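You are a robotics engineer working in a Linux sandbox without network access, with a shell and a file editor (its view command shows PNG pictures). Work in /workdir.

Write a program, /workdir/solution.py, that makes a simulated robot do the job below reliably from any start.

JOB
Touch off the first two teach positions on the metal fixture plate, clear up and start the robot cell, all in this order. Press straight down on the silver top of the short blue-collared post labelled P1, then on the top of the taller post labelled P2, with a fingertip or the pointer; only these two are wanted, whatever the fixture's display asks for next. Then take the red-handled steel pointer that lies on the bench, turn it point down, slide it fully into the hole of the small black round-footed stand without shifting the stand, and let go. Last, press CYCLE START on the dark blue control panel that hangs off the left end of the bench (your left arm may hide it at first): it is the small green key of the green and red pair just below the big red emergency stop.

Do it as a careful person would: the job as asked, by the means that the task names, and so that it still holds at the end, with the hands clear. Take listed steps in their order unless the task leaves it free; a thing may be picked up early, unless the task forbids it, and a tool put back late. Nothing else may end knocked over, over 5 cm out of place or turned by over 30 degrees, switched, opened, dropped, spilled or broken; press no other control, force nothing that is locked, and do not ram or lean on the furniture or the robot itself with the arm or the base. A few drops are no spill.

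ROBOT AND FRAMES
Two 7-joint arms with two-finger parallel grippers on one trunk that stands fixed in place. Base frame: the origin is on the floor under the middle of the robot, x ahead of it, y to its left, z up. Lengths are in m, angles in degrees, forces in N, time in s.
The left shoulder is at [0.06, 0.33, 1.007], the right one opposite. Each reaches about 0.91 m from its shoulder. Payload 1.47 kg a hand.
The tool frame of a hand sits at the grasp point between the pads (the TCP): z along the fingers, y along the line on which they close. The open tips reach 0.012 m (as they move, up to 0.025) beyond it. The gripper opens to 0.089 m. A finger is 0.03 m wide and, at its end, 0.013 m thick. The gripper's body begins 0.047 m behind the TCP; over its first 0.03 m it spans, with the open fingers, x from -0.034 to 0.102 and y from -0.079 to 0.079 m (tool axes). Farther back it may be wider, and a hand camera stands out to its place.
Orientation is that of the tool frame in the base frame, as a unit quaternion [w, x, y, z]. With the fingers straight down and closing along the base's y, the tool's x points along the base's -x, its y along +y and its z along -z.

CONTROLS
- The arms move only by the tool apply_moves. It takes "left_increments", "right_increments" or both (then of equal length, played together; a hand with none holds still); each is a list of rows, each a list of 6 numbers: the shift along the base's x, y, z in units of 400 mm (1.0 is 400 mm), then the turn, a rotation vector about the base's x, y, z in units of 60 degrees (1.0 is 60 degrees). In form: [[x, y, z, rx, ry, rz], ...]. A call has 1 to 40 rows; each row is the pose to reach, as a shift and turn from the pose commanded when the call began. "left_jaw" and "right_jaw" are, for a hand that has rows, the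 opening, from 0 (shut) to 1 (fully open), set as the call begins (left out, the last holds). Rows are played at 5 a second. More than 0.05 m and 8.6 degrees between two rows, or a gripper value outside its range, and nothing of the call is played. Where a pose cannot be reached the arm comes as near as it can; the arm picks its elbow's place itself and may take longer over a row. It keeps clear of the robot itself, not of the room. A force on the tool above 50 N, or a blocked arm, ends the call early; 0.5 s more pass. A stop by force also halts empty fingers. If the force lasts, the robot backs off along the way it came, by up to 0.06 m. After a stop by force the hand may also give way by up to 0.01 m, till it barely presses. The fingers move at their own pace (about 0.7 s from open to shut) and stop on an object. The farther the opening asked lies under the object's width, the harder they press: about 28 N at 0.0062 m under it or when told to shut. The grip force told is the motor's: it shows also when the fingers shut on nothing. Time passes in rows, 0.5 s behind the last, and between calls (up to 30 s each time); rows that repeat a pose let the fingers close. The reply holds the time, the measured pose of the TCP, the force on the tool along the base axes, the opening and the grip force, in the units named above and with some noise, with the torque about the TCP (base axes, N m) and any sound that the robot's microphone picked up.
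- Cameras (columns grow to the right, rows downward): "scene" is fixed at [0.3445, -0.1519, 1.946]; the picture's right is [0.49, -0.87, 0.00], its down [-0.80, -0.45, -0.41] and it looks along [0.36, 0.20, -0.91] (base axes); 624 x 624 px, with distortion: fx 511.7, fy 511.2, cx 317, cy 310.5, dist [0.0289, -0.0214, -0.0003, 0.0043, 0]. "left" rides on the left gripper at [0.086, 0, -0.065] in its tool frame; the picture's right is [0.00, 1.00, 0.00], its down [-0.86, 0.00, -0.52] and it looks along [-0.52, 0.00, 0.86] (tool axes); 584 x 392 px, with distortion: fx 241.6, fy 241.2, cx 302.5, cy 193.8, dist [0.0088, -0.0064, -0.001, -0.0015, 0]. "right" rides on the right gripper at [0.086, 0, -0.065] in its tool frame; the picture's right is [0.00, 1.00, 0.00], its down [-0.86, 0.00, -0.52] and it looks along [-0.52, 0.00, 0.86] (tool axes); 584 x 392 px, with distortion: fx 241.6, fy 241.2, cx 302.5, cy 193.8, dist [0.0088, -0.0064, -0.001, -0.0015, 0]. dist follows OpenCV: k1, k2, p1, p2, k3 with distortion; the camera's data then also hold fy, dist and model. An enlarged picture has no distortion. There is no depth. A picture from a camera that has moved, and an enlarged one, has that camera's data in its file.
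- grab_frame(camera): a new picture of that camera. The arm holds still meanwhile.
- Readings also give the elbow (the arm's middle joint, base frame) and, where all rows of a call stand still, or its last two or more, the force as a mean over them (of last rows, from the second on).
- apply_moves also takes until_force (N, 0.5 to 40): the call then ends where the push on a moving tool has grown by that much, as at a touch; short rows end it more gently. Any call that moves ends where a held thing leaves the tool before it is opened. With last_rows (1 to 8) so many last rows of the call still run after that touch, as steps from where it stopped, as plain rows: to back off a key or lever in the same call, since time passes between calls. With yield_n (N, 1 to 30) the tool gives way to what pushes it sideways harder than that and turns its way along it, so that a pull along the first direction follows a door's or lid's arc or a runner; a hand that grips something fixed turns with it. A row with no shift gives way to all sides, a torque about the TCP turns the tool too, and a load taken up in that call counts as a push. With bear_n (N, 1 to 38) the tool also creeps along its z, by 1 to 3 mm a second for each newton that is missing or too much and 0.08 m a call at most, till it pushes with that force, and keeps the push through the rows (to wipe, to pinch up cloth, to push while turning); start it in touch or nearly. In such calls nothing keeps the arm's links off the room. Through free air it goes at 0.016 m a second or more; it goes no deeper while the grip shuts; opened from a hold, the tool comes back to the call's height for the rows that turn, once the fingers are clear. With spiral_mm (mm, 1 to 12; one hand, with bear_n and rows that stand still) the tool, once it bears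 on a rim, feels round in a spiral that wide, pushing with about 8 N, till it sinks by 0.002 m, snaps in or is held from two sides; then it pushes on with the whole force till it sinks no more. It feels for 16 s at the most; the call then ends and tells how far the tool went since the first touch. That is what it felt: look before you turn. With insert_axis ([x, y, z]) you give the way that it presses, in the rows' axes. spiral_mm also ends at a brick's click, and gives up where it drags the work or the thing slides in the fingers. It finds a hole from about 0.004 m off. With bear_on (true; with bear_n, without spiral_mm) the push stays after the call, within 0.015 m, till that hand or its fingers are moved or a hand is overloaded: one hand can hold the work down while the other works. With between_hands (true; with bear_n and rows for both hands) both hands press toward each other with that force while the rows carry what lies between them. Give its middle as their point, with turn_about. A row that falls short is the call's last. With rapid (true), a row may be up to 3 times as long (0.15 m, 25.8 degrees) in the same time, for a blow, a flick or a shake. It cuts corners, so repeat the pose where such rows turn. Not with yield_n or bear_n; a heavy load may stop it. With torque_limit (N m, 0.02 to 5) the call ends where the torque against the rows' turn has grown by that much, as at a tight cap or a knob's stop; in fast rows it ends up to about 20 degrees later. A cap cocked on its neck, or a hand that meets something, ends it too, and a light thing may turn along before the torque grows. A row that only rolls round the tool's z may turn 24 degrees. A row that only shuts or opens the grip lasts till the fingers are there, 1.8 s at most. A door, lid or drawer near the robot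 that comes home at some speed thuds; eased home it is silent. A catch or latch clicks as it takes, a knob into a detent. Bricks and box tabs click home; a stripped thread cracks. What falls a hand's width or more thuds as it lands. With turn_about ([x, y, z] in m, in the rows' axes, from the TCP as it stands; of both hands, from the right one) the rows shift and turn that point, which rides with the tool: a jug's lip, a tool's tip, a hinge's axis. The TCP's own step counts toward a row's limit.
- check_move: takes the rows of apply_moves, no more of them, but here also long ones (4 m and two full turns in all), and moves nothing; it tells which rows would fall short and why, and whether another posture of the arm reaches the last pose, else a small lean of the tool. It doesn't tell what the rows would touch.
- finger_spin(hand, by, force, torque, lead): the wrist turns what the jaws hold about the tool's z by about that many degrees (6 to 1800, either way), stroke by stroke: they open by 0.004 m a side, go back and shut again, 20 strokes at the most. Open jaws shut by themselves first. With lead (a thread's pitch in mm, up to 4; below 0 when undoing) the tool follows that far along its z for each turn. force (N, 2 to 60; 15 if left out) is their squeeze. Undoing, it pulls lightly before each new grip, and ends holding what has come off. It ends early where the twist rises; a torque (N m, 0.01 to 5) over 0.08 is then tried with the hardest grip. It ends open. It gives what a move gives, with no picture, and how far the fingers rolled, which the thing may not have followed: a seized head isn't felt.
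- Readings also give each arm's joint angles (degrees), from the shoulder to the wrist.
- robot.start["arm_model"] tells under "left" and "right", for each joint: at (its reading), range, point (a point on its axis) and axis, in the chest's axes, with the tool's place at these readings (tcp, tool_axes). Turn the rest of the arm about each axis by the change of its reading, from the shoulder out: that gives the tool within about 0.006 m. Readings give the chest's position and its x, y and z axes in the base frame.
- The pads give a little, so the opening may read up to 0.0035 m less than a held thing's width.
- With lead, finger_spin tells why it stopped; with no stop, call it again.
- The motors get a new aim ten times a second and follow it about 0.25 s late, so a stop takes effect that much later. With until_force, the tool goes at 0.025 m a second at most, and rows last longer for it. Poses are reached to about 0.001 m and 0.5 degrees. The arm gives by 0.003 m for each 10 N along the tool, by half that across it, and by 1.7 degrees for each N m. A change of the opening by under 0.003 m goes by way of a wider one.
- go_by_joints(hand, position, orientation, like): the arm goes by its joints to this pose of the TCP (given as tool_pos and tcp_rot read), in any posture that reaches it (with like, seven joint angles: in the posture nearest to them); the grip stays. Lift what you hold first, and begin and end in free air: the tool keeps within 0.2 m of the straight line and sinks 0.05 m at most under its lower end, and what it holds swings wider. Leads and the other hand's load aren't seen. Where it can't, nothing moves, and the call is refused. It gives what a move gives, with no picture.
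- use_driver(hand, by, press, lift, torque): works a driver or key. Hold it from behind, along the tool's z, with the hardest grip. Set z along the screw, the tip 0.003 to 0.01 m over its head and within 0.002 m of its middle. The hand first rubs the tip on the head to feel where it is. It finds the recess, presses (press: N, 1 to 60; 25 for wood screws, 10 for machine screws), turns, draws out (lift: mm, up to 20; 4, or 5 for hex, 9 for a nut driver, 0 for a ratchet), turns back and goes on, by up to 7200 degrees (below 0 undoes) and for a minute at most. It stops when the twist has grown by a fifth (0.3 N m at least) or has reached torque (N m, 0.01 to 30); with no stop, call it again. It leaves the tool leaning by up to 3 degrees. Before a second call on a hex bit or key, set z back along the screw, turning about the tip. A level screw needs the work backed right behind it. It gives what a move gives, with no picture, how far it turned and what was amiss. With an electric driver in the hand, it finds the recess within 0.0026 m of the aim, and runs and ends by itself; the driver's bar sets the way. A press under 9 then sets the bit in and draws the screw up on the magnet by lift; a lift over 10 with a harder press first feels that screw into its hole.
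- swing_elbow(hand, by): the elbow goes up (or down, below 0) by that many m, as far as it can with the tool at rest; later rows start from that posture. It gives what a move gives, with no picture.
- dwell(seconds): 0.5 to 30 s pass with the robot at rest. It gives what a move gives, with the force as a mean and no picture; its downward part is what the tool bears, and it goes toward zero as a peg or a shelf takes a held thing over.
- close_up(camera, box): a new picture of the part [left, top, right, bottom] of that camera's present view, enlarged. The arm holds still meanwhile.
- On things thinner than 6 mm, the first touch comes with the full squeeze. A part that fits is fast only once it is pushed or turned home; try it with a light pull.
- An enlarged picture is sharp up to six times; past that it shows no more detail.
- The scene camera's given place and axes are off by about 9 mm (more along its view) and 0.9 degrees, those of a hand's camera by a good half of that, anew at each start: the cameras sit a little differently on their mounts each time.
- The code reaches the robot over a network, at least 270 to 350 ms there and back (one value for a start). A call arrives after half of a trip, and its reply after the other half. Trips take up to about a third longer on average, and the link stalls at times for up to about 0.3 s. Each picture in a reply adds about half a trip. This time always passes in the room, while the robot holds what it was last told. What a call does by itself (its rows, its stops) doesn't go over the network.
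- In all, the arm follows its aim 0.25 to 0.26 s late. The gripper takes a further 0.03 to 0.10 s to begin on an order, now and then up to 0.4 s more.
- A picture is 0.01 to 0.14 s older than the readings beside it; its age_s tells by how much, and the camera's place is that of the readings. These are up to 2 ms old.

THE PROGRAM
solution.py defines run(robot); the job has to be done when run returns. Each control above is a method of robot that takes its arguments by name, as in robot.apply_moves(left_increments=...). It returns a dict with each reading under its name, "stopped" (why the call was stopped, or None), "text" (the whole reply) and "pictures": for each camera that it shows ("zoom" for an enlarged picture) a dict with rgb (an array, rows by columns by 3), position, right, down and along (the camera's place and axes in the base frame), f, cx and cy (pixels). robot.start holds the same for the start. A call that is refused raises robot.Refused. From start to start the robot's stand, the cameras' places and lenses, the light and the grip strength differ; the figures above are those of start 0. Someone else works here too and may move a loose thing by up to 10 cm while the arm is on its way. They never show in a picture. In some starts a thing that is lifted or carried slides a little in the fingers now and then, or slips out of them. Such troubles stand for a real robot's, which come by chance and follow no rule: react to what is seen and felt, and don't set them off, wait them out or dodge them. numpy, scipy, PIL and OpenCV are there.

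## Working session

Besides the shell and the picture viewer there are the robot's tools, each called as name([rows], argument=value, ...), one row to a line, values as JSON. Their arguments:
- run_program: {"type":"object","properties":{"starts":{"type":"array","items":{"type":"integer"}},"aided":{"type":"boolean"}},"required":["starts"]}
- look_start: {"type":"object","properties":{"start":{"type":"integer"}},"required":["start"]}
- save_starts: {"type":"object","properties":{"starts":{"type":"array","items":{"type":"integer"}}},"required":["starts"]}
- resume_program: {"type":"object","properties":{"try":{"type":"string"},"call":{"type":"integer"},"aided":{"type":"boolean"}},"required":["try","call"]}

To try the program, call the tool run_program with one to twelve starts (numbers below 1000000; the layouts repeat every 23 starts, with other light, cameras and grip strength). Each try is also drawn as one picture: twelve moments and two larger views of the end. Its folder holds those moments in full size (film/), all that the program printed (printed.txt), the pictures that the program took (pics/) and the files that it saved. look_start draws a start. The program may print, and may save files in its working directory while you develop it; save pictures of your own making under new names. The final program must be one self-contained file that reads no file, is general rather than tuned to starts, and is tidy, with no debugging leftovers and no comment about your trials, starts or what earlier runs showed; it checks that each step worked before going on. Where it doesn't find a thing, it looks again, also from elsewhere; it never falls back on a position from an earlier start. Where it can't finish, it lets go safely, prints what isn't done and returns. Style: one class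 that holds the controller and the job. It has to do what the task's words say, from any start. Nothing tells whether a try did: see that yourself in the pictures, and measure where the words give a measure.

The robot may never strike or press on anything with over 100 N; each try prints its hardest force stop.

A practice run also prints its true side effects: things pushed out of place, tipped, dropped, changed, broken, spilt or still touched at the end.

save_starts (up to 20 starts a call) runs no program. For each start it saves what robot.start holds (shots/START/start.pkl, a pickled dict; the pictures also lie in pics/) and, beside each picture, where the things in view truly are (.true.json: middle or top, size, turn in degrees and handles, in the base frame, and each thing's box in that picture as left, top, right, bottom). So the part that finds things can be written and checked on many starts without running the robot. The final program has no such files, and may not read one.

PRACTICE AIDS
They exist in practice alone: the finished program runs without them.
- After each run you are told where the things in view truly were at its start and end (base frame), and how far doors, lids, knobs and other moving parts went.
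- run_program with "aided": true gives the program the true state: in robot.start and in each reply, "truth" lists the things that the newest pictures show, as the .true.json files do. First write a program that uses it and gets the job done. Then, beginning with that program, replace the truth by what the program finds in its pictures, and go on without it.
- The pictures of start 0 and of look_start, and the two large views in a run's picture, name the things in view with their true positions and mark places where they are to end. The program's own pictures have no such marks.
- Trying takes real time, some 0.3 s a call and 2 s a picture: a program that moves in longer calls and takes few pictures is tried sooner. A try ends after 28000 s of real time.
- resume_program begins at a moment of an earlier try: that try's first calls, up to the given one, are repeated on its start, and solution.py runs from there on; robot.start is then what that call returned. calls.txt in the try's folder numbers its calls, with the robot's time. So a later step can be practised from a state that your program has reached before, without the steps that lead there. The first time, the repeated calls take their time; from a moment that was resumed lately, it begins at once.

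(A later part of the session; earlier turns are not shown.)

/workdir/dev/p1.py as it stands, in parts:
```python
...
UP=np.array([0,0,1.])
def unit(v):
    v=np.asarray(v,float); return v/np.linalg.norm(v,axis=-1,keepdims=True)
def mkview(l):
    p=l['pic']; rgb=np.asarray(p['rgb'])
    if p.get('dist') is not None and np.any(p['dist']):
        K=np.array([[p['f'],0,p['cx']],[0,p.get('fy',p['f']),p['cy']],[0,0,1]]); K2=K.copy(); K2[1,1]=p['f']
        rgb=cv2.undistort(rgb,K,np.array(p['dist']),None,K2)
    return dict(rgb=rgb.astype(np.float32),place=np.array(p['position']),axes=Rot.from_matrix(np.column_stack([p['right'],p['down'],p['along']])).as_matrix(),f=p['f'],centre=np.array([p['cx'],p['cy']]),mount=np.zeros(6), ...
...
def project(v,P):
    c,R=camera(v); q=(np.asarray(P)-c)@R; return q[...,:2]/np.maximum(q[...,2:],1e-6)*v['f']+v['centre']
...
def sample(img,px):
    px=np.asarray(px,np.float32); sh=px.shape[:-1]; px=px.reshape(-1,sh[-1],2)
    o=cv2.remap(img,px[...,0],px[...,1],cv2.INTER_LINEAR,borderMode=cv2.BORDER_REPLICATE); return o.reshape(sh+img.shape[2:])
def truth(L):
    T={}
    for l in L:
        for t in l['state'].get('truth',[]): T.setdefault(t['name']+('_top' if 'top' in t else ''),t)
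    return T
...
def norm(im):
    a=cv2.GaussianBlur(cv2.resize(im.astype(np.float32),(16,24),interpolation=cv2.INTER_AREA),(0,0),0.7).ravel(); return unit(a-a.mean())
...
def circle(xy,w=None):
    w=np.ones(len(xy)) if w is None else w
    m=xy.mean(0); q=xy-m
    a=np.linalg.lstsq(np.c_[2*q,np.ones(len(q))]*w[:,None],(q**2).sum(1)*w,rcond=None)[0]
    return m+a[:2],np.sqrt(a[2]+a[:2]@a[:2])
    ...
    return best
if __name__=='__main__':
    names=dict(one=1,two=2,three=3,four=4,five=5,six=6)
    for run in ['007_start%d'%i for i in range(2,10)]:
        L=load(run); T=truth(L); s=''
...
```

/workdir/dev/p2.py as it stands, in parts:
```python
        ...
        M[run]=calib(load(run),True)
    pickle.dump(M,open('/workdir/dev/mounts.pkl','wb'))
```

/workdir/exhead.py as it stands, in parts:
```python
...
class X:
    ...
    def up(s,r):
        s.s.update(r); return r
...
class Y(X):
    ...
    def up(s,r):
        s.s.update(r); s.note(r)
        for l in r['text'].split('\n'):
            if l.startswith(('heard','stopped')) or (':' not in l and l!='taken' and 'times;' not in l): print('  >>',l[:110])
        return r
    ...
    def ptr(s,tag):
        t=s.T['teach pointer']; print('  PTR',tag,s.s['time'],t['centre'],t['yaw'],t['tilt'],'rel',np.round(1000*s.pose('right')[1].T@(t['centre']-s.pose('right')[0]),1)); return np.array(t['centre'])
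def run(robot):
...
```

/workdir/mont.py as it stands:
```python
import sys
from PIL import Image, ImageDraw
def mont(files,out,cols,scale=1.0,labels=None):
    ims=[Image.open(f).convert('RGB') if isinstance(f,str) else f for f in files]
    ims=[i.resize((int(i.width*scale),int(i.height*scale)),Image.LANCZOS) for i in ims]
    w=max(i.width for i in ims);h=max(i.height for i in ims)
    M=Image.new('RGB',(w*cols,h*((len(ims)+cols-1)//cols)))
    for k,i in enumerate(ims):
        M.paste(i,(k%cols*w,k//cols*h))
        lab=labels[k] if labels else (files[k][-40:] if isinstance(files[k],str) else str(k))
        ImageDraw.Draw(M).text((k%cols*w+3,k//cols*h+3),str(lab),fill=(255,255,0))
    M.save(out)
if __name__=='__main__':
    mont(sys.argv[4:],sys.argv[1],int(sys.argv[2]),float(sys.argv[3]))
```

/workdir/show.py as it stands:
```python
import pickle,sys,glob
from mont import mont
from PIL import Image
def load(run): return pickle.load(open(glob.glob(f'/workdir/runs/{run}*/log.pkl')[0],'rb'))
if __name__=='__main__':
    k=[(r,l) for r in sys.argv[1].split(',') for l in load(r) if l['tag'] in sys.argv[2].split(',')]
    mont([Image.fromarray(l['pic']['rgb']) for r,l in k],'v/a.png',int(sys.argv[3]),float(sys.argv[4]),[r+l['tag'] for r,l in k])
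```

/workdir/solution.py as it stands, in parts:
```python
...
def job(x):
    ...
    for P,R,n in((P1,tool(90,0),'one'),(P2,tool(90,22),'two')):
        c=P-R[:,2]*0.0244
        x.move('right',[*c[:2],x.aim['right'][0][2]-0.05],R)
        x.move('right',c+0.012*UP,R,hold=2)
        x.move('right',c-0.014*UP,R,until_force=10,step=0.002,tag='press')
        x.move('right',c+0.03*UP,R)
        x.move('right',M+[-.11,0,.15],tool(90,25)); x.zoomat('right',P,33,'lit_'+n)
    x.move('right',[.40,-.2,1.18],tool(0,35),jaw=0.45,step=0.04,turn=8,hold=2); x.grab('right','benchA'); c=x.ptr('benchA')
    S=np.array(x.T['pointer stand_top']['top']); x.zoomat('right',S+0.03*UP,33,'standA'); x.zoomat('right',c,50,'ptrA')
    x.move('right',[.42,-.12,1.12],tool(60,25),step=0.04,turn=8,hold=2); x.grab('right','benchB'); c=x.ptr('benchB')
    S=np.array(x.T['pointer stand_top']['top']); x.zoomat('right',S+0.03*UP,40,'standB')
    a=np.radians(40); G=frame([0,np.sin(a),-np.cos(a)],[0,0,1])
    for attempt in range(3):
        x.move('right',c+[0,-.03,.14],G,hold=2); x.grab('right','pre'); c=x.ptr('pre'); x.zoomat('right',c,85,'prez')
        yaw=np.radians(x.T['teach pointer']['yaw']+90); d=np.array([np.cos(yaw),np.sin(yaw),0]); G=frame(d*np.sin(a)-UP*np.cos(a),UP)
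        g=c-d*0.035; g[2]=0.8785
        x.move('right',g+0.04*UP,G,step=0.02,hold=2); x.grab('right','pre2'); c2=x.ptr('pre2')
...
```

```bash
cd /workdir && cat > dev/p3.py <<'E'
from p1 import *
import pickle
MO=pickle.load(open('/workdir/dev/mounts.pkl','rb'))
def frame(z,x):
    z=unit(z); x=np.asarray(x,float); x=unit(x-z*(x@z)); return np.column_stack([x,np.cross(z,x),z])
ANG=np.linspace(0,2*np.pi,96,endpoint=False)
def outline(v,pieces,P,R,spacing=4):
    hulls=[];out=[]
    for k,piece in enumerate(pieces):
        loc=np.concatenate([np.c_[r*np.cos(ANG),r*np.sin(ANG),np.full(len(ANG),s),np.full(len(ANG),j),np.full(len(ANG),k)] for j,(s,r) in enumerate(piece)])
        px=project(v,P+loc[:,:3]@R.T); idx=cv2.convexHull(np.float32(px),returnPoints=False).ravel(); idx=np.r_[idx,idx[0]]
        hulls.append(np.float32(px[idx])); seg=np.diff(px[idx],axis=0); arc=np.r_[0,np.cumsum(np.linalg.norm(seg,axis=1))]
        t=np.linspace(0,arc[-1],int(np.clip(arc[-1]/spacing,20,300)),endpoint=False); j=np.searchsorted(arc,t,'right')-1
        fr=((t-arc[j])/np.diff(arc)[j])[:,None]
        out.append((loc[idx[j]]*(1-fr)+loc[idx[j+1]]*fr,unit(seg[j][:,::-1]*[1,-1]),idx[j],idx[j+1],fr))
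    res=[]
    for k,(loc,n,i0,i1,fr) in enumerate(out):
        px=project(v,P+loc[:,:3]@R.T); h,w=v['rgb'].shape[:2]
        ok=(px>2).all(1)&(px<[w-3,h-3]).all(1)
        for m,H in enumerate(hulls):
            if m!=k: ok&=np.array([cv2.pointPolygonTest(H,tuple(map(float,p)),False)<0 for p in px+n])
        res.append((k,n[ok],i0[ok],i1[ok],fr[ok]))
    return res
def local(pieces,k,i0,i1,fr):
    loc=np.concatenate([np.c_[r*np.cos(ANG),r*np.sin(ANG),np.full(len(ANG),s)] for s,r in pieces[k]]); return loc[i0]*(1-fr)+loc[i1]*fr
def edge(img,px,n,reach):
    t=np.arange(-reach-1,reach+1.01,0.5); pr=sample(img,px[:,None]+t[None,:,None]*n[:,None])
    st=pr[:,:-4]-pr[:,4:]; st=np.linalg.norm(st,axis=2) if st.ndim==3 else st; t=t[2:-2]
    j=st.argmax(1); pk=st.max(1); w=np.clip(st-0.5*pk[:,None],0,None)*(abs(t-t[j][:,None])<2.1)+1e-9*(t==t[j][:,None])
    return (w*t).sum(1)/w.sum(1),pk
def fit(views,model,x,ev,reaches,prior=None):
    x=np.array(x,float)
    for reach in reaches:
        D=[]
        for v in views:
            pieces,P,R=model(x)
            for k,n,i0,i1,fr in outline(v,pieces,P,R):
                if not len(n): continue
                px=project(v,P+local(pieces,k,i0,i1,fr)@R.T); e=ev(v,k,reach)
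                if e is None: continue
                o,pk=edge(e[0],px,n,reach); ok=pk>e[1]
                D.append((v,k,n[ok],i0[ok],i1[ok],fr[ok],(px+o[:,None]*n)[ok]))
        def res(x):
            pieces,P,R=model(x)
            return np.concatenate([((project(v,P+local(pieces,k,i0,i1,fr)@R.T)-q)*n).sum(1) for v,k,n,i0,i1,fr,q in D]+([prior(x)] if prior else []))
        s=least_squares(res,x,loss='cauchy',f_scale=max(0.5,reach/5),x_scale=0.001,diff_step=None,max_nfev=20); x=s.x
    return x,s.fun
def draw(v,model,x,scale=2):
    im=cv2.resize(np.uint8(np.clip(v['rgb']*1.4,0,255)),None,fx=scale,fy=scale,interpolation=cv2.INTER_CUBIC); pieces,P,R=model(x)
    for k,n,i0,i1,fr in outline(v,pieces,P,R):
        if len(n):
            for p in project(v,P+local(pieces,k,i0,i1,fr)@R.T): cv2.circle(im,tuple(np.int32(np.round((p+.5)*scale-.5))),1,(0,255,0),-1)
    from PIL import Image
    return Image.fromarray(im)
def views(run,L,tags):
    return [dict(mkview(l),mount=MO[run][0]) for l in L if l['tag'] in tags]
def dark(v): return -np.log(cv2.GaussianBlur(v['rgb'][...,0],(0,0),0.7)+15)
def red(v):
    r,g,b=cv2.GaussianBlur(v['rgb'],(0,0),0.7).transpose(2,0,1); return np.clip(((r-g)/(r+g+12)-0.2)/0.25,0,1)
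if __name__=='__main__':
    from mont import mont; ims=[]
    for run in ['007_start%d'%i for i in range(2,7)]:
        L=load(run); T=truth(L); S=np.array(T['pointer stand_top']['top'])-0.004*UP
        V=views(run,L,('standA','standB','hoverz','prez'))
        def model(x): return [[(0,x[3]),(x[4],x[3]),(0.018,0.013)],[(0.01,x[5]),(0.059,x[5]),(0.06,x[5]-0.001)]],x[:3],np.eye(3)
        x,f=fit(V,model,[*S,0.03,0.01,0.013],lambda v,k,r:(dark(v),0.1) if r>2 else (v['rgb'],15),[15,8,4,2,2])
        print(run,((x[:3]-S)*1000).round(2),(x[3:]*1000).round(2),len(f),np.median(abs(f)).round(2))
        if run[-1] in '25': ims+=[draw(v,model,x,1) for v in V]
    for run in ['007_start%d'%i for i in (3,4,5,6)]:
        L=load(run); V=views(run,L,('ptrA','prez')); t=[t for t in V[0]['state']['truth'] if t['name']=='teach pointer'][0]; C=np.array(t['centre'])
        def model(x): return [[(0,x[5]-.001),(0.001,x[5]),(x[6],x[5])],[(x[6],x[7]),(x[8],x[7]),(x[9]-0.001,0.0018),(x[9],0.0005)]],x[:3],frame([x[3],1,x[4]],UP)
        x,f=fit(V,model,[*(C-[0,0.0725,0]),0,0,0.009,0.07,0.008,0.12,0.145],lambda v,k,r:((red(v),0.15) if k==0 else None) if r>5 else (v['rgb'],15),[15,8,5,4,3,2,2],prior=lambda x:(x[7:]-[0.008,0.12,0.145])/0.01)
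        print(run,((x[:3]-C)*1000).round(2),(x[3:]*1000).round(2),len(f),np.median(abs(f)).round(2))
        if run[-1] in '35': ims+=[draw(v,model,x,1) for v in V]
    mont(ims,'/workdir/v/a.png',3,1)
E
cd dev; time python3 p3.py
```

```text
007_start2 [ 0.26 -0.27 -0.5 ] [29.86 12.16 14.46] 539 0.27
007_start3 [ 0.2  -0.45 -0.  ] [29.86 11.08 13.92] 540 0.62
007_start4 [ 0.38 -0.31 -0.09] [29.95 11.2  13.87] 512 0.24
007_start5 [-0.45  0.2  -0.51] [29.95 11.31 14.14] 512 0.26
007_start6 [-0.15 -0.47 -0.05] [29.92 11.05 14.01] 541 0.59
007_start3 [ -0.1  -69.9    4.81] [  1.72   2.7    8.46  67.79   7.35 114.71 132.58] 300 0.2
007_start4 [  0.24 -76.04 -13.04] [  0.98  21.47   9.08  72.67   7.67 129.21 139.77] 320 0.32
007_start5 [ -0.29 -72.04  -1.12] [ -0.78 -30.08   8.9   69.33   7.57 124.34 140.51] 341 0.26
007_start6 [ -0.06 -71.87   2.92] [ -0.78   3.59   8.72  68.43   7.43 122.16 141.14] 352 0.18
real	0m10.270s
user	0m10.075s
sys	0m0.352s
```

View /workdir/v/a.png

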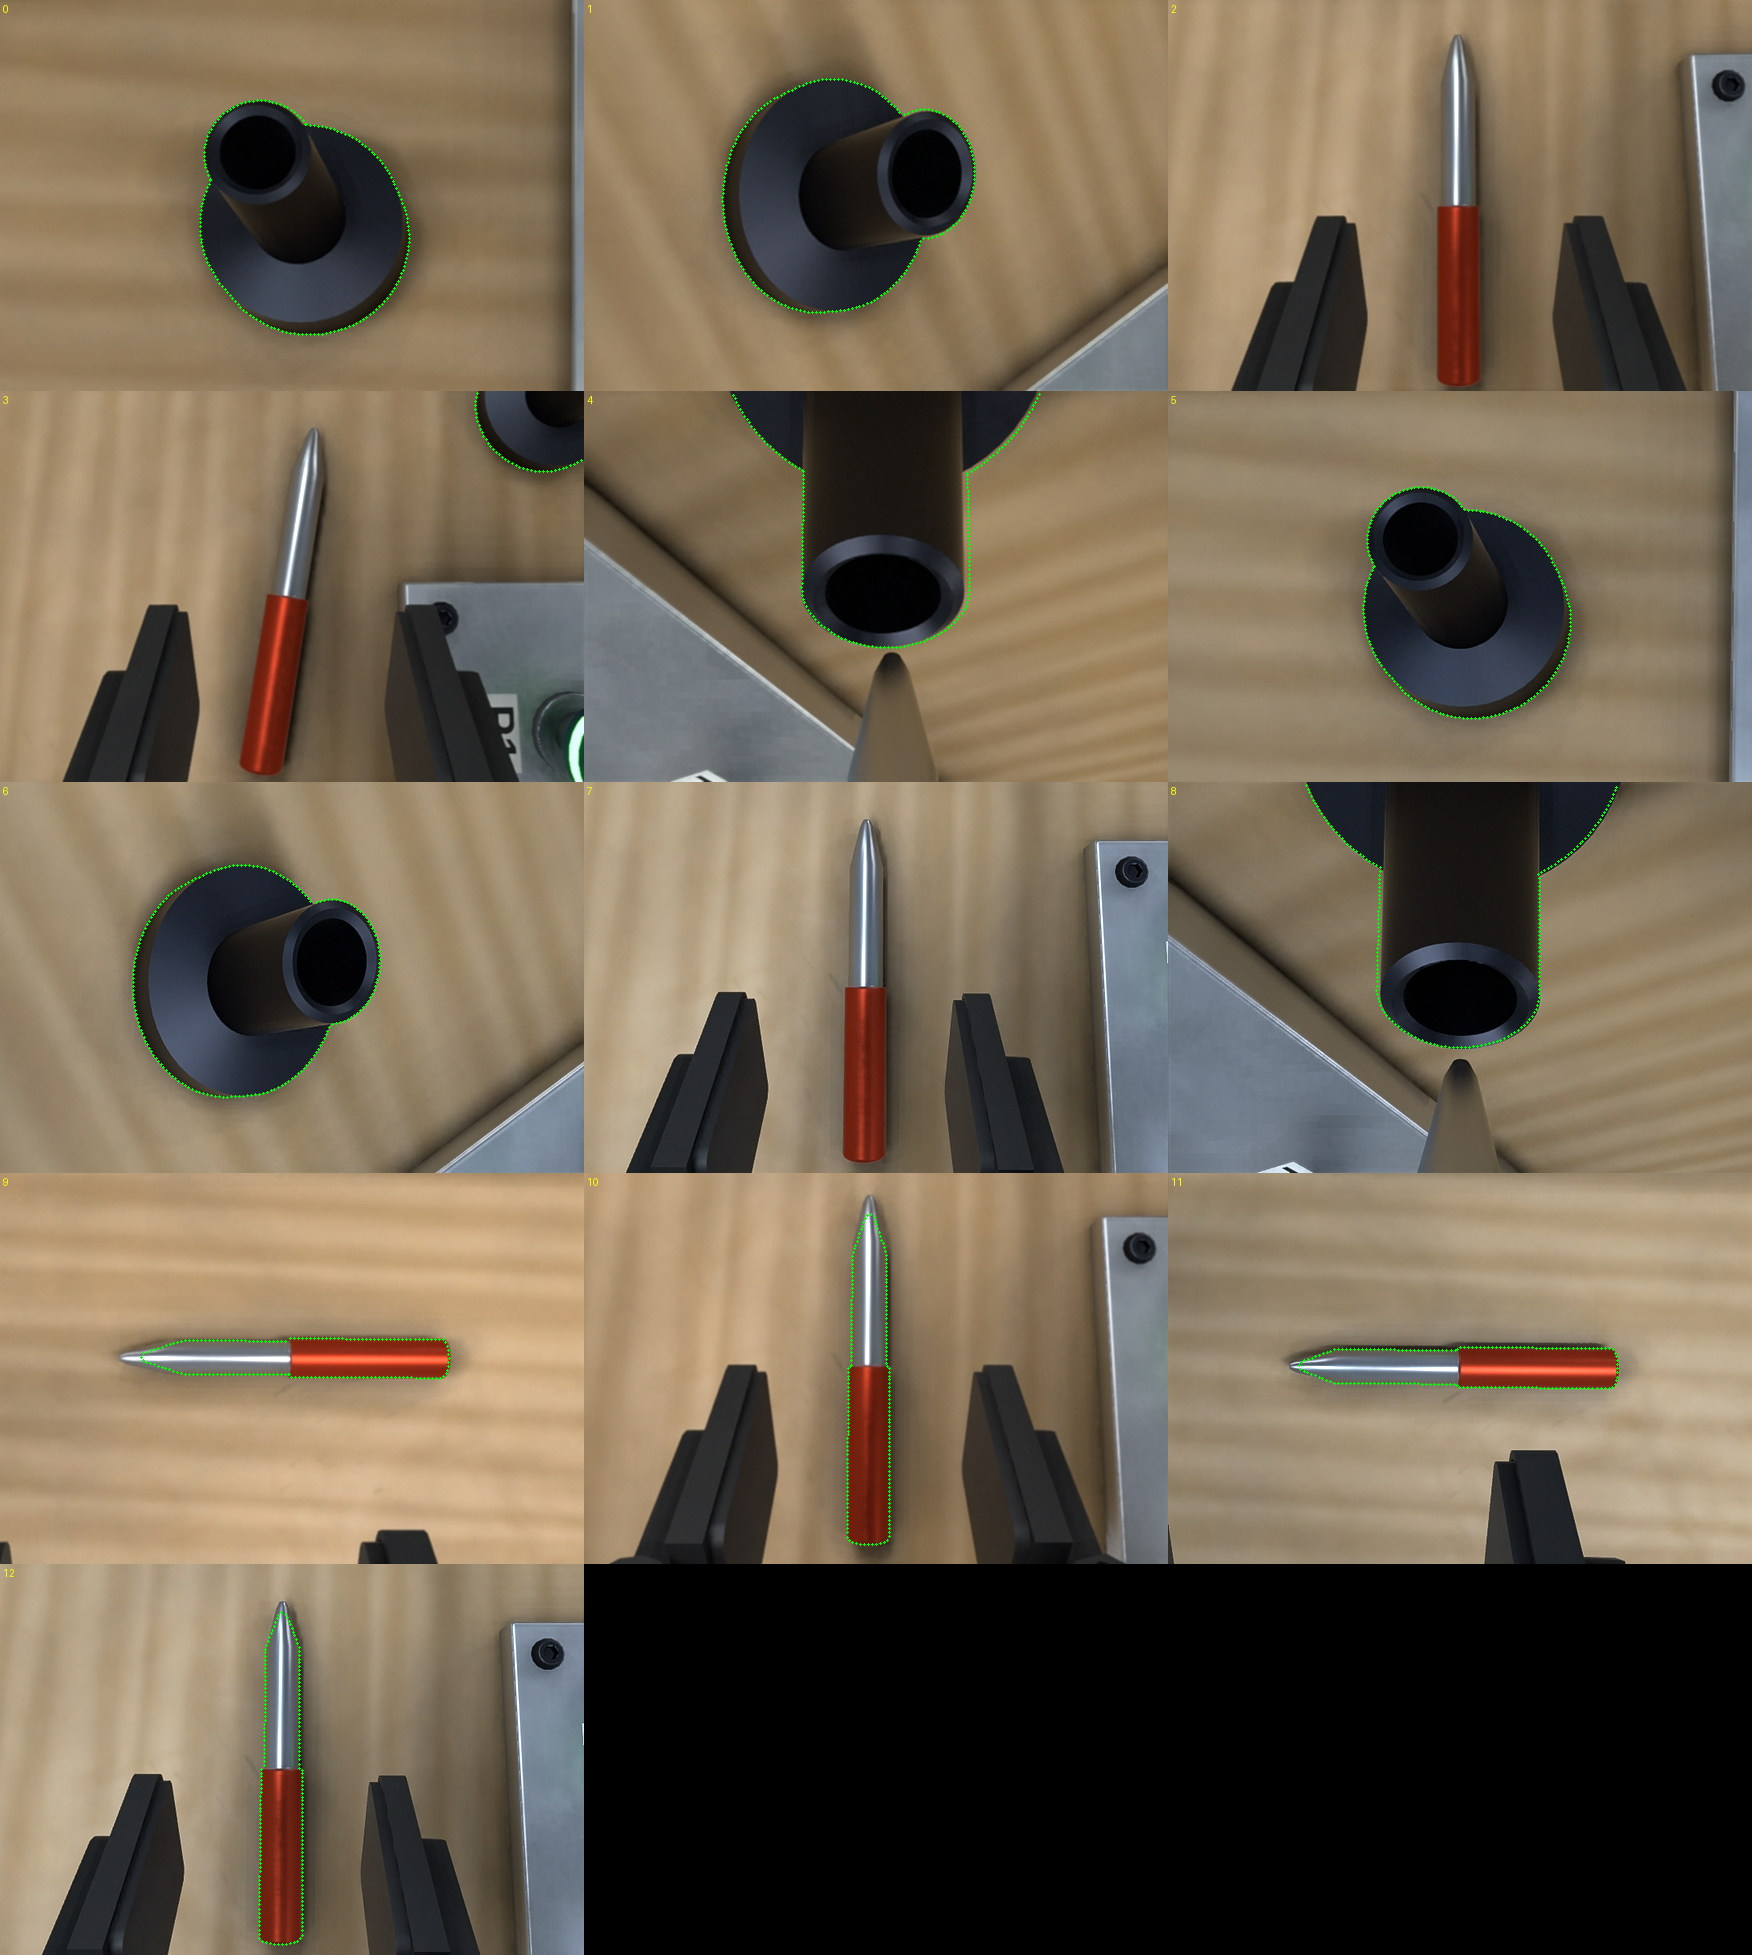

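```bash
cd /workdir && cat > dev/p4.py <<'E'
from p3 import *
from mont import mont
CAMP=np.array([0.086,0,-0.065]); CAMR=np.column_stack([[0,1,0],unit([-0.856,0,-0.517]),unit([-0.517,0,0.856])])
PTR=[[(0,0.0075),(0.0015,0.009),(0.07,0.009)],[(0.07,0.008),(0.123,0.008),(0.1435,0.002),(0.145,0.001)]]
ims=[]
for run in ['007_start%d'%i for i in (2,3,4,5,6)]:
    L=load(run)
    rel=[]
    for l in L:
        if l['tag'] in('lift','turned','near','hover','in'):
            v=mkview(l); Rt=v['axes']@CAMR.T; t=[t for t in l['state']['truth'] if t['name']=='teach pointer']
            if t: rel.append(Rt.T@(np.array(t[0]['centre'])-l['state']['right_tool_pos']))
    rel=np.mean(rel,0); print(run,(rel*1000).round(1))
    for tags,steel in ((('near1','near2'),0),(('near0','near1','near2'),1),(('lift',),0),(('lift',),1),(('hover',),0),(('hover',),1)):
        V=views(run,L,tags); v=V[0]; Rt=v['axes']@CAMR.T; p=np.array(v['state']['right_tool_pos'])
        def model(x):
            d=np.array([np.cos(x[3]),x[4],np.sin(x[3])]); return PTR[:1+steel],p+Rt@(x[:3]-unit(d)*0.0725),frame(Rt@d,Rt[:,1])
        x0=np.r_[0.012,0,0.037,np.radians(38),0]
        x,f=fit(V,model,x0,lambda v,k,r:((red(v),0.25) if k==0 else None) if r>3 else (v['rgb'],15),[15,8,5,3,2,2],prior=lambda x:(x-x0)/[.01,.003,.01,.2,.03])
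        print('   ',tags,steel,((x[:3]-rel)*1000).round(2),np.degrees(x[3:]).round(2),len(f),np.median(abs(f)).round(2))
        if run[-1] in '4' and steel: ims+=[draw(v,model,x,1.4) for v in V]
mont(ims,'/workdir/v/a.png',2,1)
E
sed -i 's/def draw(v,model,x,scale=2):/def draw(v,model,x,scale=2):/' dev/p3.py; cd dev; time python3 p4.py
```

```text
007_start2 [13.1 -0.2 39.6]
    ('near1', 'near2') 0 [-0.64 -0.81  0.91] [41.31 -0.63] 255 0.34
    ('near0', 'near1', 'near2') 1 [-3.21 -0.79  3.33] [44.26 -0.53] 372 0.53
    ('lift',) 0 [-1.63 -0.9   1.35] [41.01 -1.27] 80 0.52
    ('lift',) 1 [-8.92 -0.29  3.69] [40.34 -0.31] 128 0.27
    ('hover',) 0 [ 0.68 -0.77  0.25] [39.81 -0.92] 87 0.32
    ('hover',) 1 [-10.63  -1.    -1.72] [30.34 -0.1 ] 120 0.56
007_start3 [13.1  0.4 39.4]
    ('near1', 'near2') 0 [-0.84 -0.72  2.02] [41.05  0.43] 257 0.29
    ('near0', 'near1', 'near2') 1 [-2.87 -0.74  4.5 ] [44.56  0.39] 386 0.38
    ('lift',) 0 [-5.17 -0.51  5.86] [46.17  1.04] 85 0.31
    ('lift',) 1 [-8.05 -0.47  4.51] [40.62  0.64] 131 0.35
    ('hover',) 0 [-0.51 -0.37  1.98] [41.05  0.19] 80 0.47
    ('hover',) 1 [-2.61 -0.21  1.48] [38.61  0.61] 126 0.48
007_start4 [12.4 -0.3 38.6]
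    ('near1', 'near2') 0 [-0.76 -0.03  1.99] [40.15 -0.32] 210 0.14
    ('near0', 'near1', 'near2') 1 [-3.68 -0.01  4.17] [43.89 -0.3 ] 333 0.41
    ('lift',) 0 [-3.14 -0.11  3.39] [42.64  0.16] 79 0.46
    ('lift',) 1 [-10.95   0.2    5.16] [40.34 -0.14] 122 0.26
    ('hover',) 0 [-0.43 -0.32  1.62] [40.34 -0.72] 82 0.41
    ('hover',) 1 [-4.7  -0.04  4.97] [43.7  -0.44] 117 0.39
007_start5 [13.   0.1 38.3]
    ('near1', 'near2') 0 [-1.18 -0.27  3.3 ] [41.42  0.07] 248 0.36
    ('near0', 'near1', 'near2') 1 [-2.94 -0.27  5.21] [45.06  0.04] 395 0.43
    ('lift',) 0 [-2.38 -1.35  3.36] [41.82 -0.42] 91 0.33
    ('lift',) 1 [-4.81 -1.    5.84] [45.05 -0.02] 140 0.39
    ('hover',) 0 [ 0.41 -0.29  1.8 ] [40.31 -0.04] 87 0.3
    ('hover',) 1 [-0.6  -0.05  2.93] [41.63  0.24] 134 0.39
007_start6 [12.7 -0.4 39.5]
    ('near1', 'near2') 0 [-0.05 -0.48  1.2 ] [40.29 -0.65] 234 0.39
    ('near0', 'near1', 'near2') 1 [-2.47 -0.51  4.43] [44.99 -0.71] 385 0.41
    ('lift',) 0 [-2.67 -0.73  2.34] [41.66 -1.27] 85 0.3
    ('lift',) 1 [-5.57 -0.39  4.47] [43.58 -0.73] 132 0.41
    ('hover',) 0 [ 0.35 -0.83  0.59] [39.92 -0.68] 84 0.25
    ('hover',) 1 [ 0.18 -0.84  0.8 ] [40.12 -0.67] 137 0.53
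real	0m10.991s
user	0m10.966s
sys	0m0.327s
```

View /workdir/v/a.png

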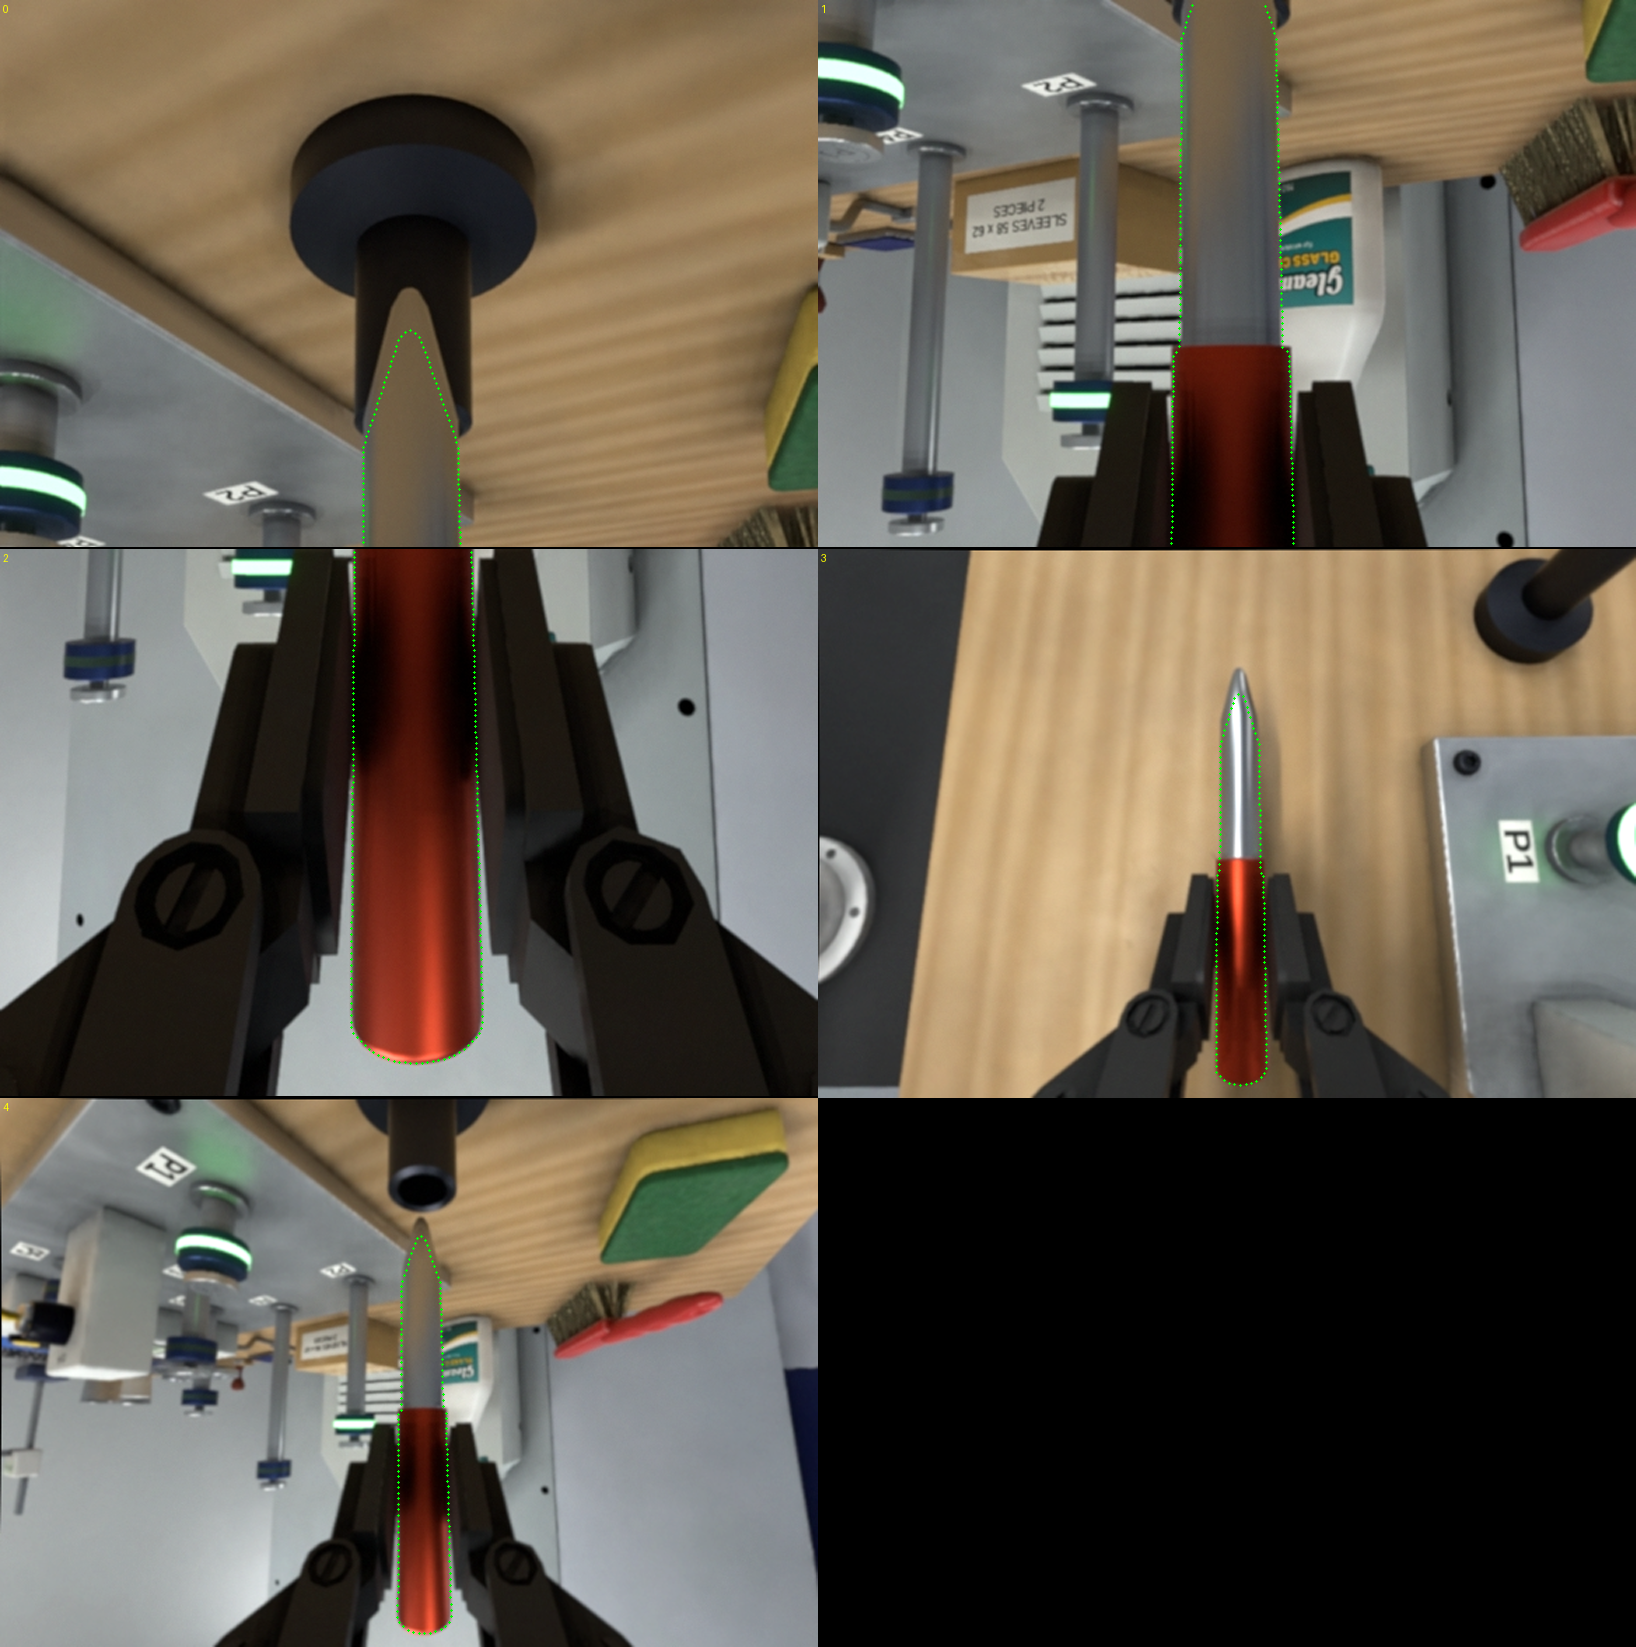

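```bash
cd /workdir && cat > dev/p5.py <<'E'
from p3 import *
from mont import mont
from PIL import Image
CAMR=np.column_stack([[0,1,0],unit([-0.856,0,-0.517]),unit([-0.517,0,0.856])])
ims=[]
for run in ['007_start%d'%i for i in (2,3,4,5,6)]:
    L=load(run); rel=[]
    for l in L:
        if l['tag'] in('lift','turned','near','hover','in'):
            v=mkview(l); Rt=v['axes']@CAMR.T; t=[t for t in l['state']['truth'] if t['name']=='teach pointer']
            if t: rel.append(Rt.T@(np.array(t[0]['centre'])-l['state']['right_tool_pos']))
        if l['tag']=='held':
            Rt=mkview(l)['axes']@CAMR.T; up=Rt.T@UP; ang=np.arctan2(up[0],-up[2])
    rel=np.mean(rel,0); print(run,np.degrees(ang))
    V=views(run,L,('near0','near1','near2')); v=V[0]; Rt=v['axes']@CAMR.T; p=np.array(v['state']['right_tool_pos'])
    d=Rt@[np.cos(ang),0,np.sin(ang)]; C=p+Rt@rel; side=Rt[:,1]; near=np.cross(side,d); near*=np.sign(near@(v['place']-C))
    s=np.arange(-0.005,0.155,0.0001); w=np.arange(-0.014,0.014,0.0001)
    P=C+(s[None,:,None]-0.0725)*d+w[:,None,None]*side
    out=np.zeros(P.shape)
    for v in V:
        px=project(v,P); ok=(px>0).all(2)&(px<[583,390]).all(2); out[ok]=sample(v['rgb'],px)[ok]
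    out=np.uint8(np.clip(255*(out/200)**0.7,0,255)).copy()
    for k in range(0,151,5): cv2.line(out,(50+k*10,0),(50+k*10,12 if k%10 else 25),(255,255,0),1)
    for r in (-9,-8,8,9):
        for k in range(0,1600,100): cv2.line(out,(k,140+r*10),(k+15,140+r*10),(0,255,0),1)
    ims.append(Image.fromarray(out))
    for name,v,s0,r,rng in (('junction',V[1],0.07,0.009,0.004),('butt',V[2],0.0,0.009,0.004),('tip',V[0],0.145,0,0.004)):
        ss=np.arange(s0-rng,s0+rng,0.0001); Q=C+(ss[:,None]-0.0725)*d+(r*near)
        pr=sample(v['rgb'],project(v,Q)[None])[0]; g=np.linalg.norm(pr[4:]-pr[:-4],axis=1); print('  ',name,round(ss[2:-2][g.argmax()]*1000,1),end='')
    print()
mont(ims,'/workdir/v/a.png',1,1)
E
cd dev; python3 p5.py
```

```text
007_start2 39.92055758689667
   junction 70.3   butt 0.7   tip 146.4
007_start3 39.943901740542
   junction 71.0   butt 2.0   tip 147.2
007_start4 39.890416580636725
   junction 70.7   butt 1.6   tip 146.6
007_start5 40.04771871126017
   junction 71.2   butt 2.4   tip 147.0
007_start6 39.84795912423234
   junction 71.1   butt 1.8   tip 147.1
```

View /workdir/v/a.png

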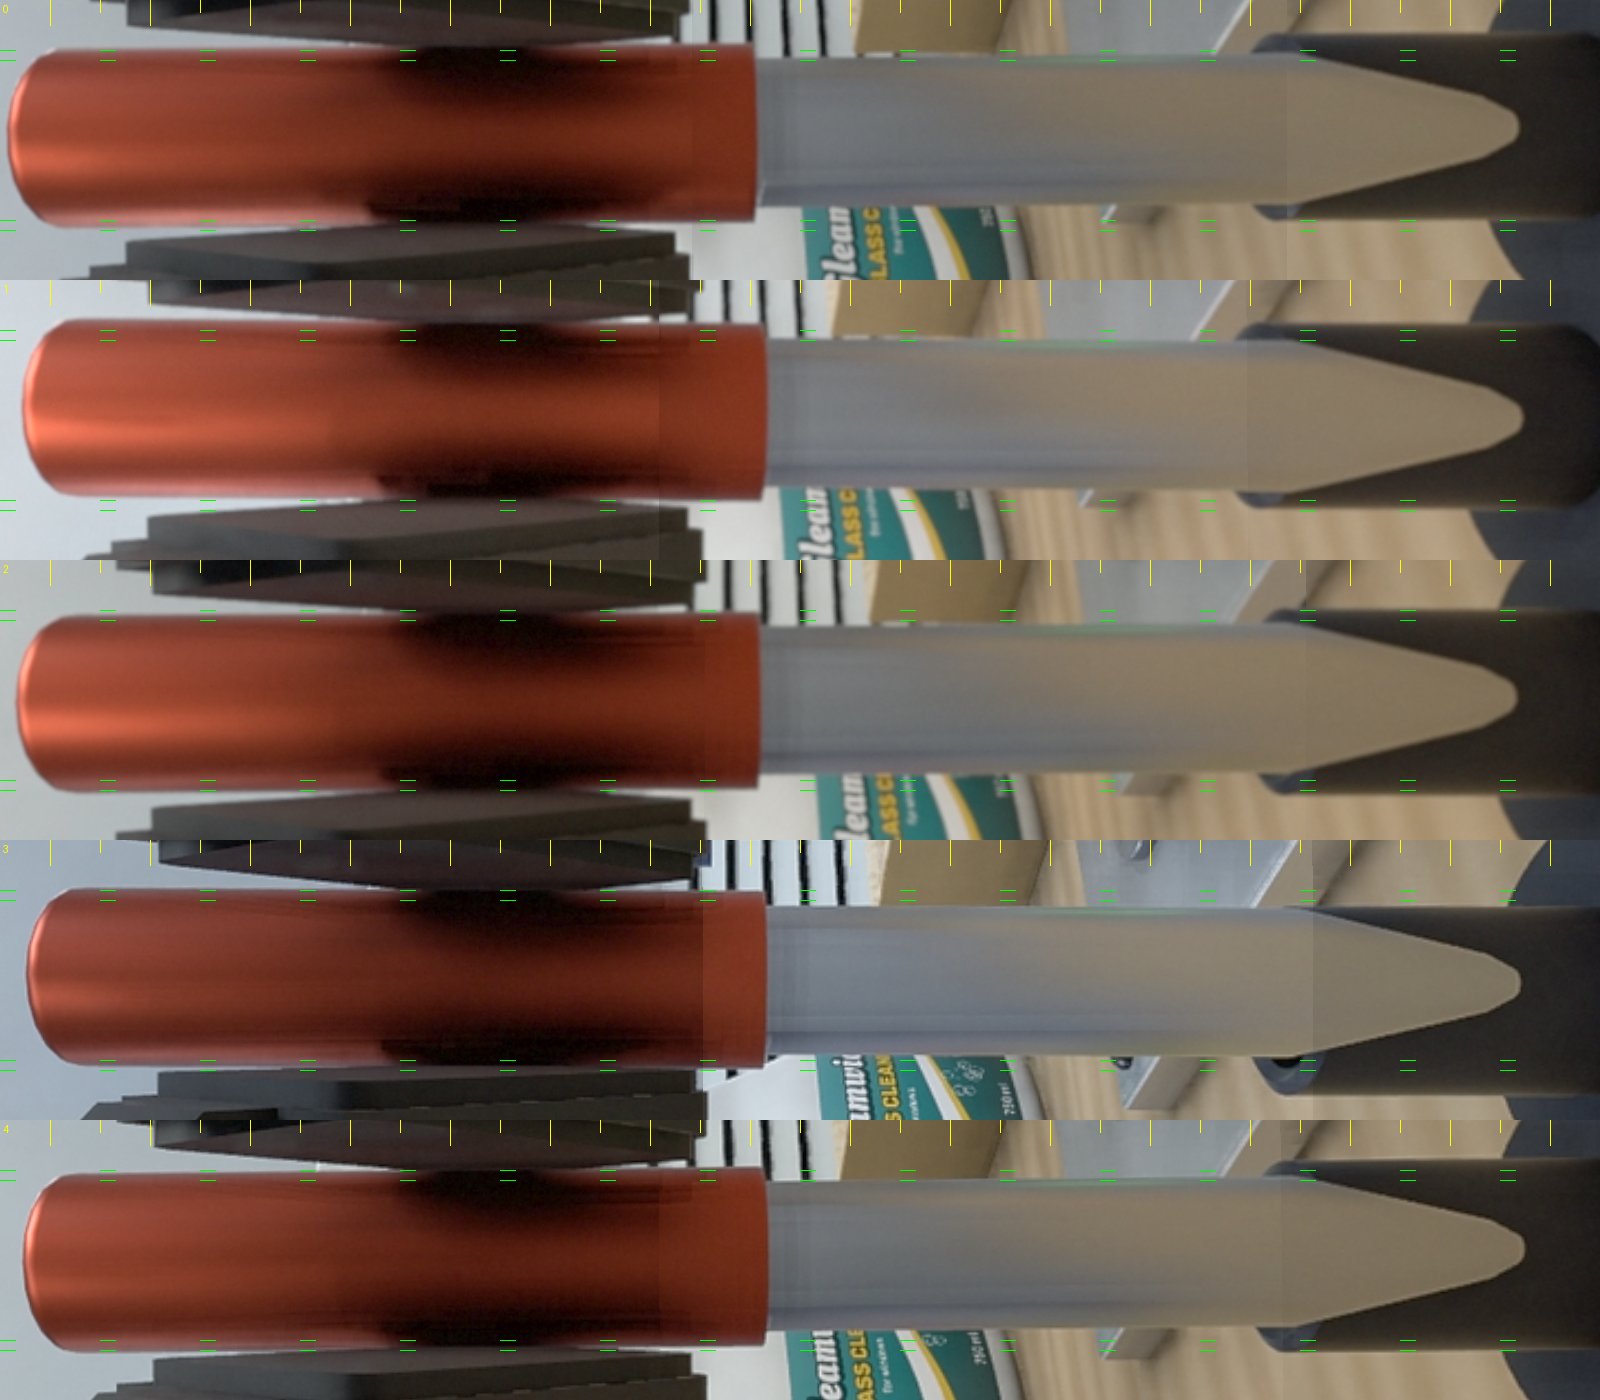

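```bash
cd /workdir && sed -i 's/^PTR=.*/PTR=[[(0,0.0078),(0.0015,0.0089),(0.07,0.0089)],[(0.07,0.0075),(0.124,0.0075),(0.142,0.003),(0.145,0.001)]]/; s/if r>3 else/if r>5 else/; s/\[15,8,5,3,2,2\]/[15,8,5,5,3,2,2]/' dev/p4.py && sed -i "s/        print('   ',tags,steel.*/        tip=x[:3]+0.0725*unit([np.cos(x[3]),x[4],np.sin(x[3])]); a=np.radians(40); dd=np.array([np.cos(a),0,np.sin(a)]); B=np.array([dd,[0,1,0],np.cross(dd,[0,1,0])]); print('   ',tags,steel,(B@(x[:3]-rel)*1000).round(1),(B@(tip-rel-0.0725*dd)*1000).round(1),np.degrees(x[3:]).round(2),len(f),np.median(abs(f)).round(2))/" dev/p4.py; cd dev; python3 p4.py
```

```text
007_start2 [13.1 -0.2 39.6]
    ('near1', 'near2') 0 [ 0.3 -0.8 -0.5] [ 0.2 -1.4 -0.9] [39.72 -0.52] 255 0.2
    ('near0', 'near1', 'near2') 1 [ 0.3 -0.8 -0.6] [ 0.3 -1.4 -1. ] [39.69 -0.5 ] 434 0.29
    ('lift',) 0 [-0.3 -0.8  1.6] [-0.3 -2.   2. ] [40.31 -0.95] 79 0.55
    ('lift',) 1 [-0.5 -0.3  1.9] [-0.5 -1.1  2.4] [40.34 -0.62] 135 0.36
    ('hover',) 0 [ 0.7 -0.6 -0.5] [ 0.7 -1.5 -1.3] [39.38 -0.68] 85 0.36
    ('hover',) 1 [ 0.9 -0.5  0. ] [ 0.9 -1.2  0.2] [40.12 -0.56] 133 0.32
007_start3 [13.1  0.4 39.4]
    ('near1', 'near2') 0 [ 1.1 -0.7 -0.1] [ 1.1 -0.1 -0.9] [39.42  0.47] 262 0.27
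    ('near0', 'near1', 'near2') 1 [ 1.4 -0.8  0.2] [ 1.4 -0.3  0.4] [40.19  0.39] 441 0.32
    ('lift',) 0 [ 0.  -0.5  6.1] [-0.2  0.6 11.3] [44.15  0.91] 85 0.33
    ('lift',) 1 [ 0.  -0.6  2.6] [0.  0.3 2.9] [40.28  0.71] 137 0.36
    ('hover',) 0 [ 1.  -0.4  1.1] [1.  0.1 1.2] [40.12  0.36] 81 0.38
    ('hover',) 1 [ 6.7 -0.3 -2. ] [ 6. -0.  8.] [47.93  0.25] 136 0.7
007_start4 [12.4 -0.3 38.6]
    ('near1', 'near2') 0 [ 0.9 -0.2 -2.1] [ 0.9 -0.8 -4.8] [37.88 -0.49] 223 0.33
    ('near0', 'near1', 'near2') 1 [ 0.7 -0.   0.4] [ 0.7 -0.4  0.3] [39.89 -0.3 ] 402 0.33
    ('lift',) 0 [ 0.1 -0.4 -0.1] [ 0.1 -1.7 -2.3] [38.28 -1.05] 80 0.44
    ('lift',) 1 [-0.3  0.2  4.3] [-0.3 -0.4  6.5] [41.75 -0.45] 127 0.44
    ('hover',) 0 [ 0.7 -0.1  2.3] [ 0.7 -0.6  3.3] [40.76 -0.45] 82 0.28
    ('hover',) 1 [ 0.8 -0.   1.1] [ 0.7 -0.5  0.8] [39.75 -0.38] 134 0.37
007_start5 [13.   0.1 38.3]
    ('near1', 'near2') 0 [ 1.3 -0.2  1.3] [1.3 0.  1.8] [40.37  0.15] 260 0.32
    ('near0', 'near1', 'near2') 1 [ 1.9 -0.   0.6] [1.9 0.2 1.6] [40.75  0.2 ] 459 0.33
    ('lift',) 0 [ 0.4 -1.2  3.8] [ 0.4 -1.4  5.4] [41.29 -0.16] 91 0.34
    ('lift',) 1 [ 0.4 -1.2  6.3] [ 0.2 -1.4 11.4] [44.01 -0.16] 142 0.4
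    ('hover',) 0 [ 1.6 -0.2  0.1] [ 1.6 -0.  -0.7] [39.35  0.11] 89 0.24
    ('hover',) 1 [ 1.6 -0.1  0.7] [1.6 0.2 0.4] [39.79  0.2 ] 144 0.25
007_start6 [12.7 -0.4 39.5]
    ('near1', 'near2') 0 [ 1.1 -0.5 -0.6] [ 1.1 -1.2 -1.4] [39.33 -0.6 ] 247 0.39
    ('near0', 'near1', 'near2') 1 [ 1.5 -0.4 -0.2] [ 1.5 -1.2  0.2] [40.31 -0.59] 436 0.33
    ('lift',) 0 [-0.5 -0.6  2.2] [-0.5 -2.   2.5] [40.21 -1.09] 86 0.35
    ('lift',) 1 [-0.6 -0.3  2.2] [-0.6 -1.2  2.2] [39.99 -0.72] 138 0.23
    ('hover',) 0 [ 0.8 -0.8 -2.1] [ 0.7 -1.6 -4.8] [37.85 -0.6 ] 85 0.22
    ('hover',) 1 [ 0.8 -0.8 -0.1] [ 0.8 -1.5 -0.4] [39.74 -0.58] 141 0.27
```

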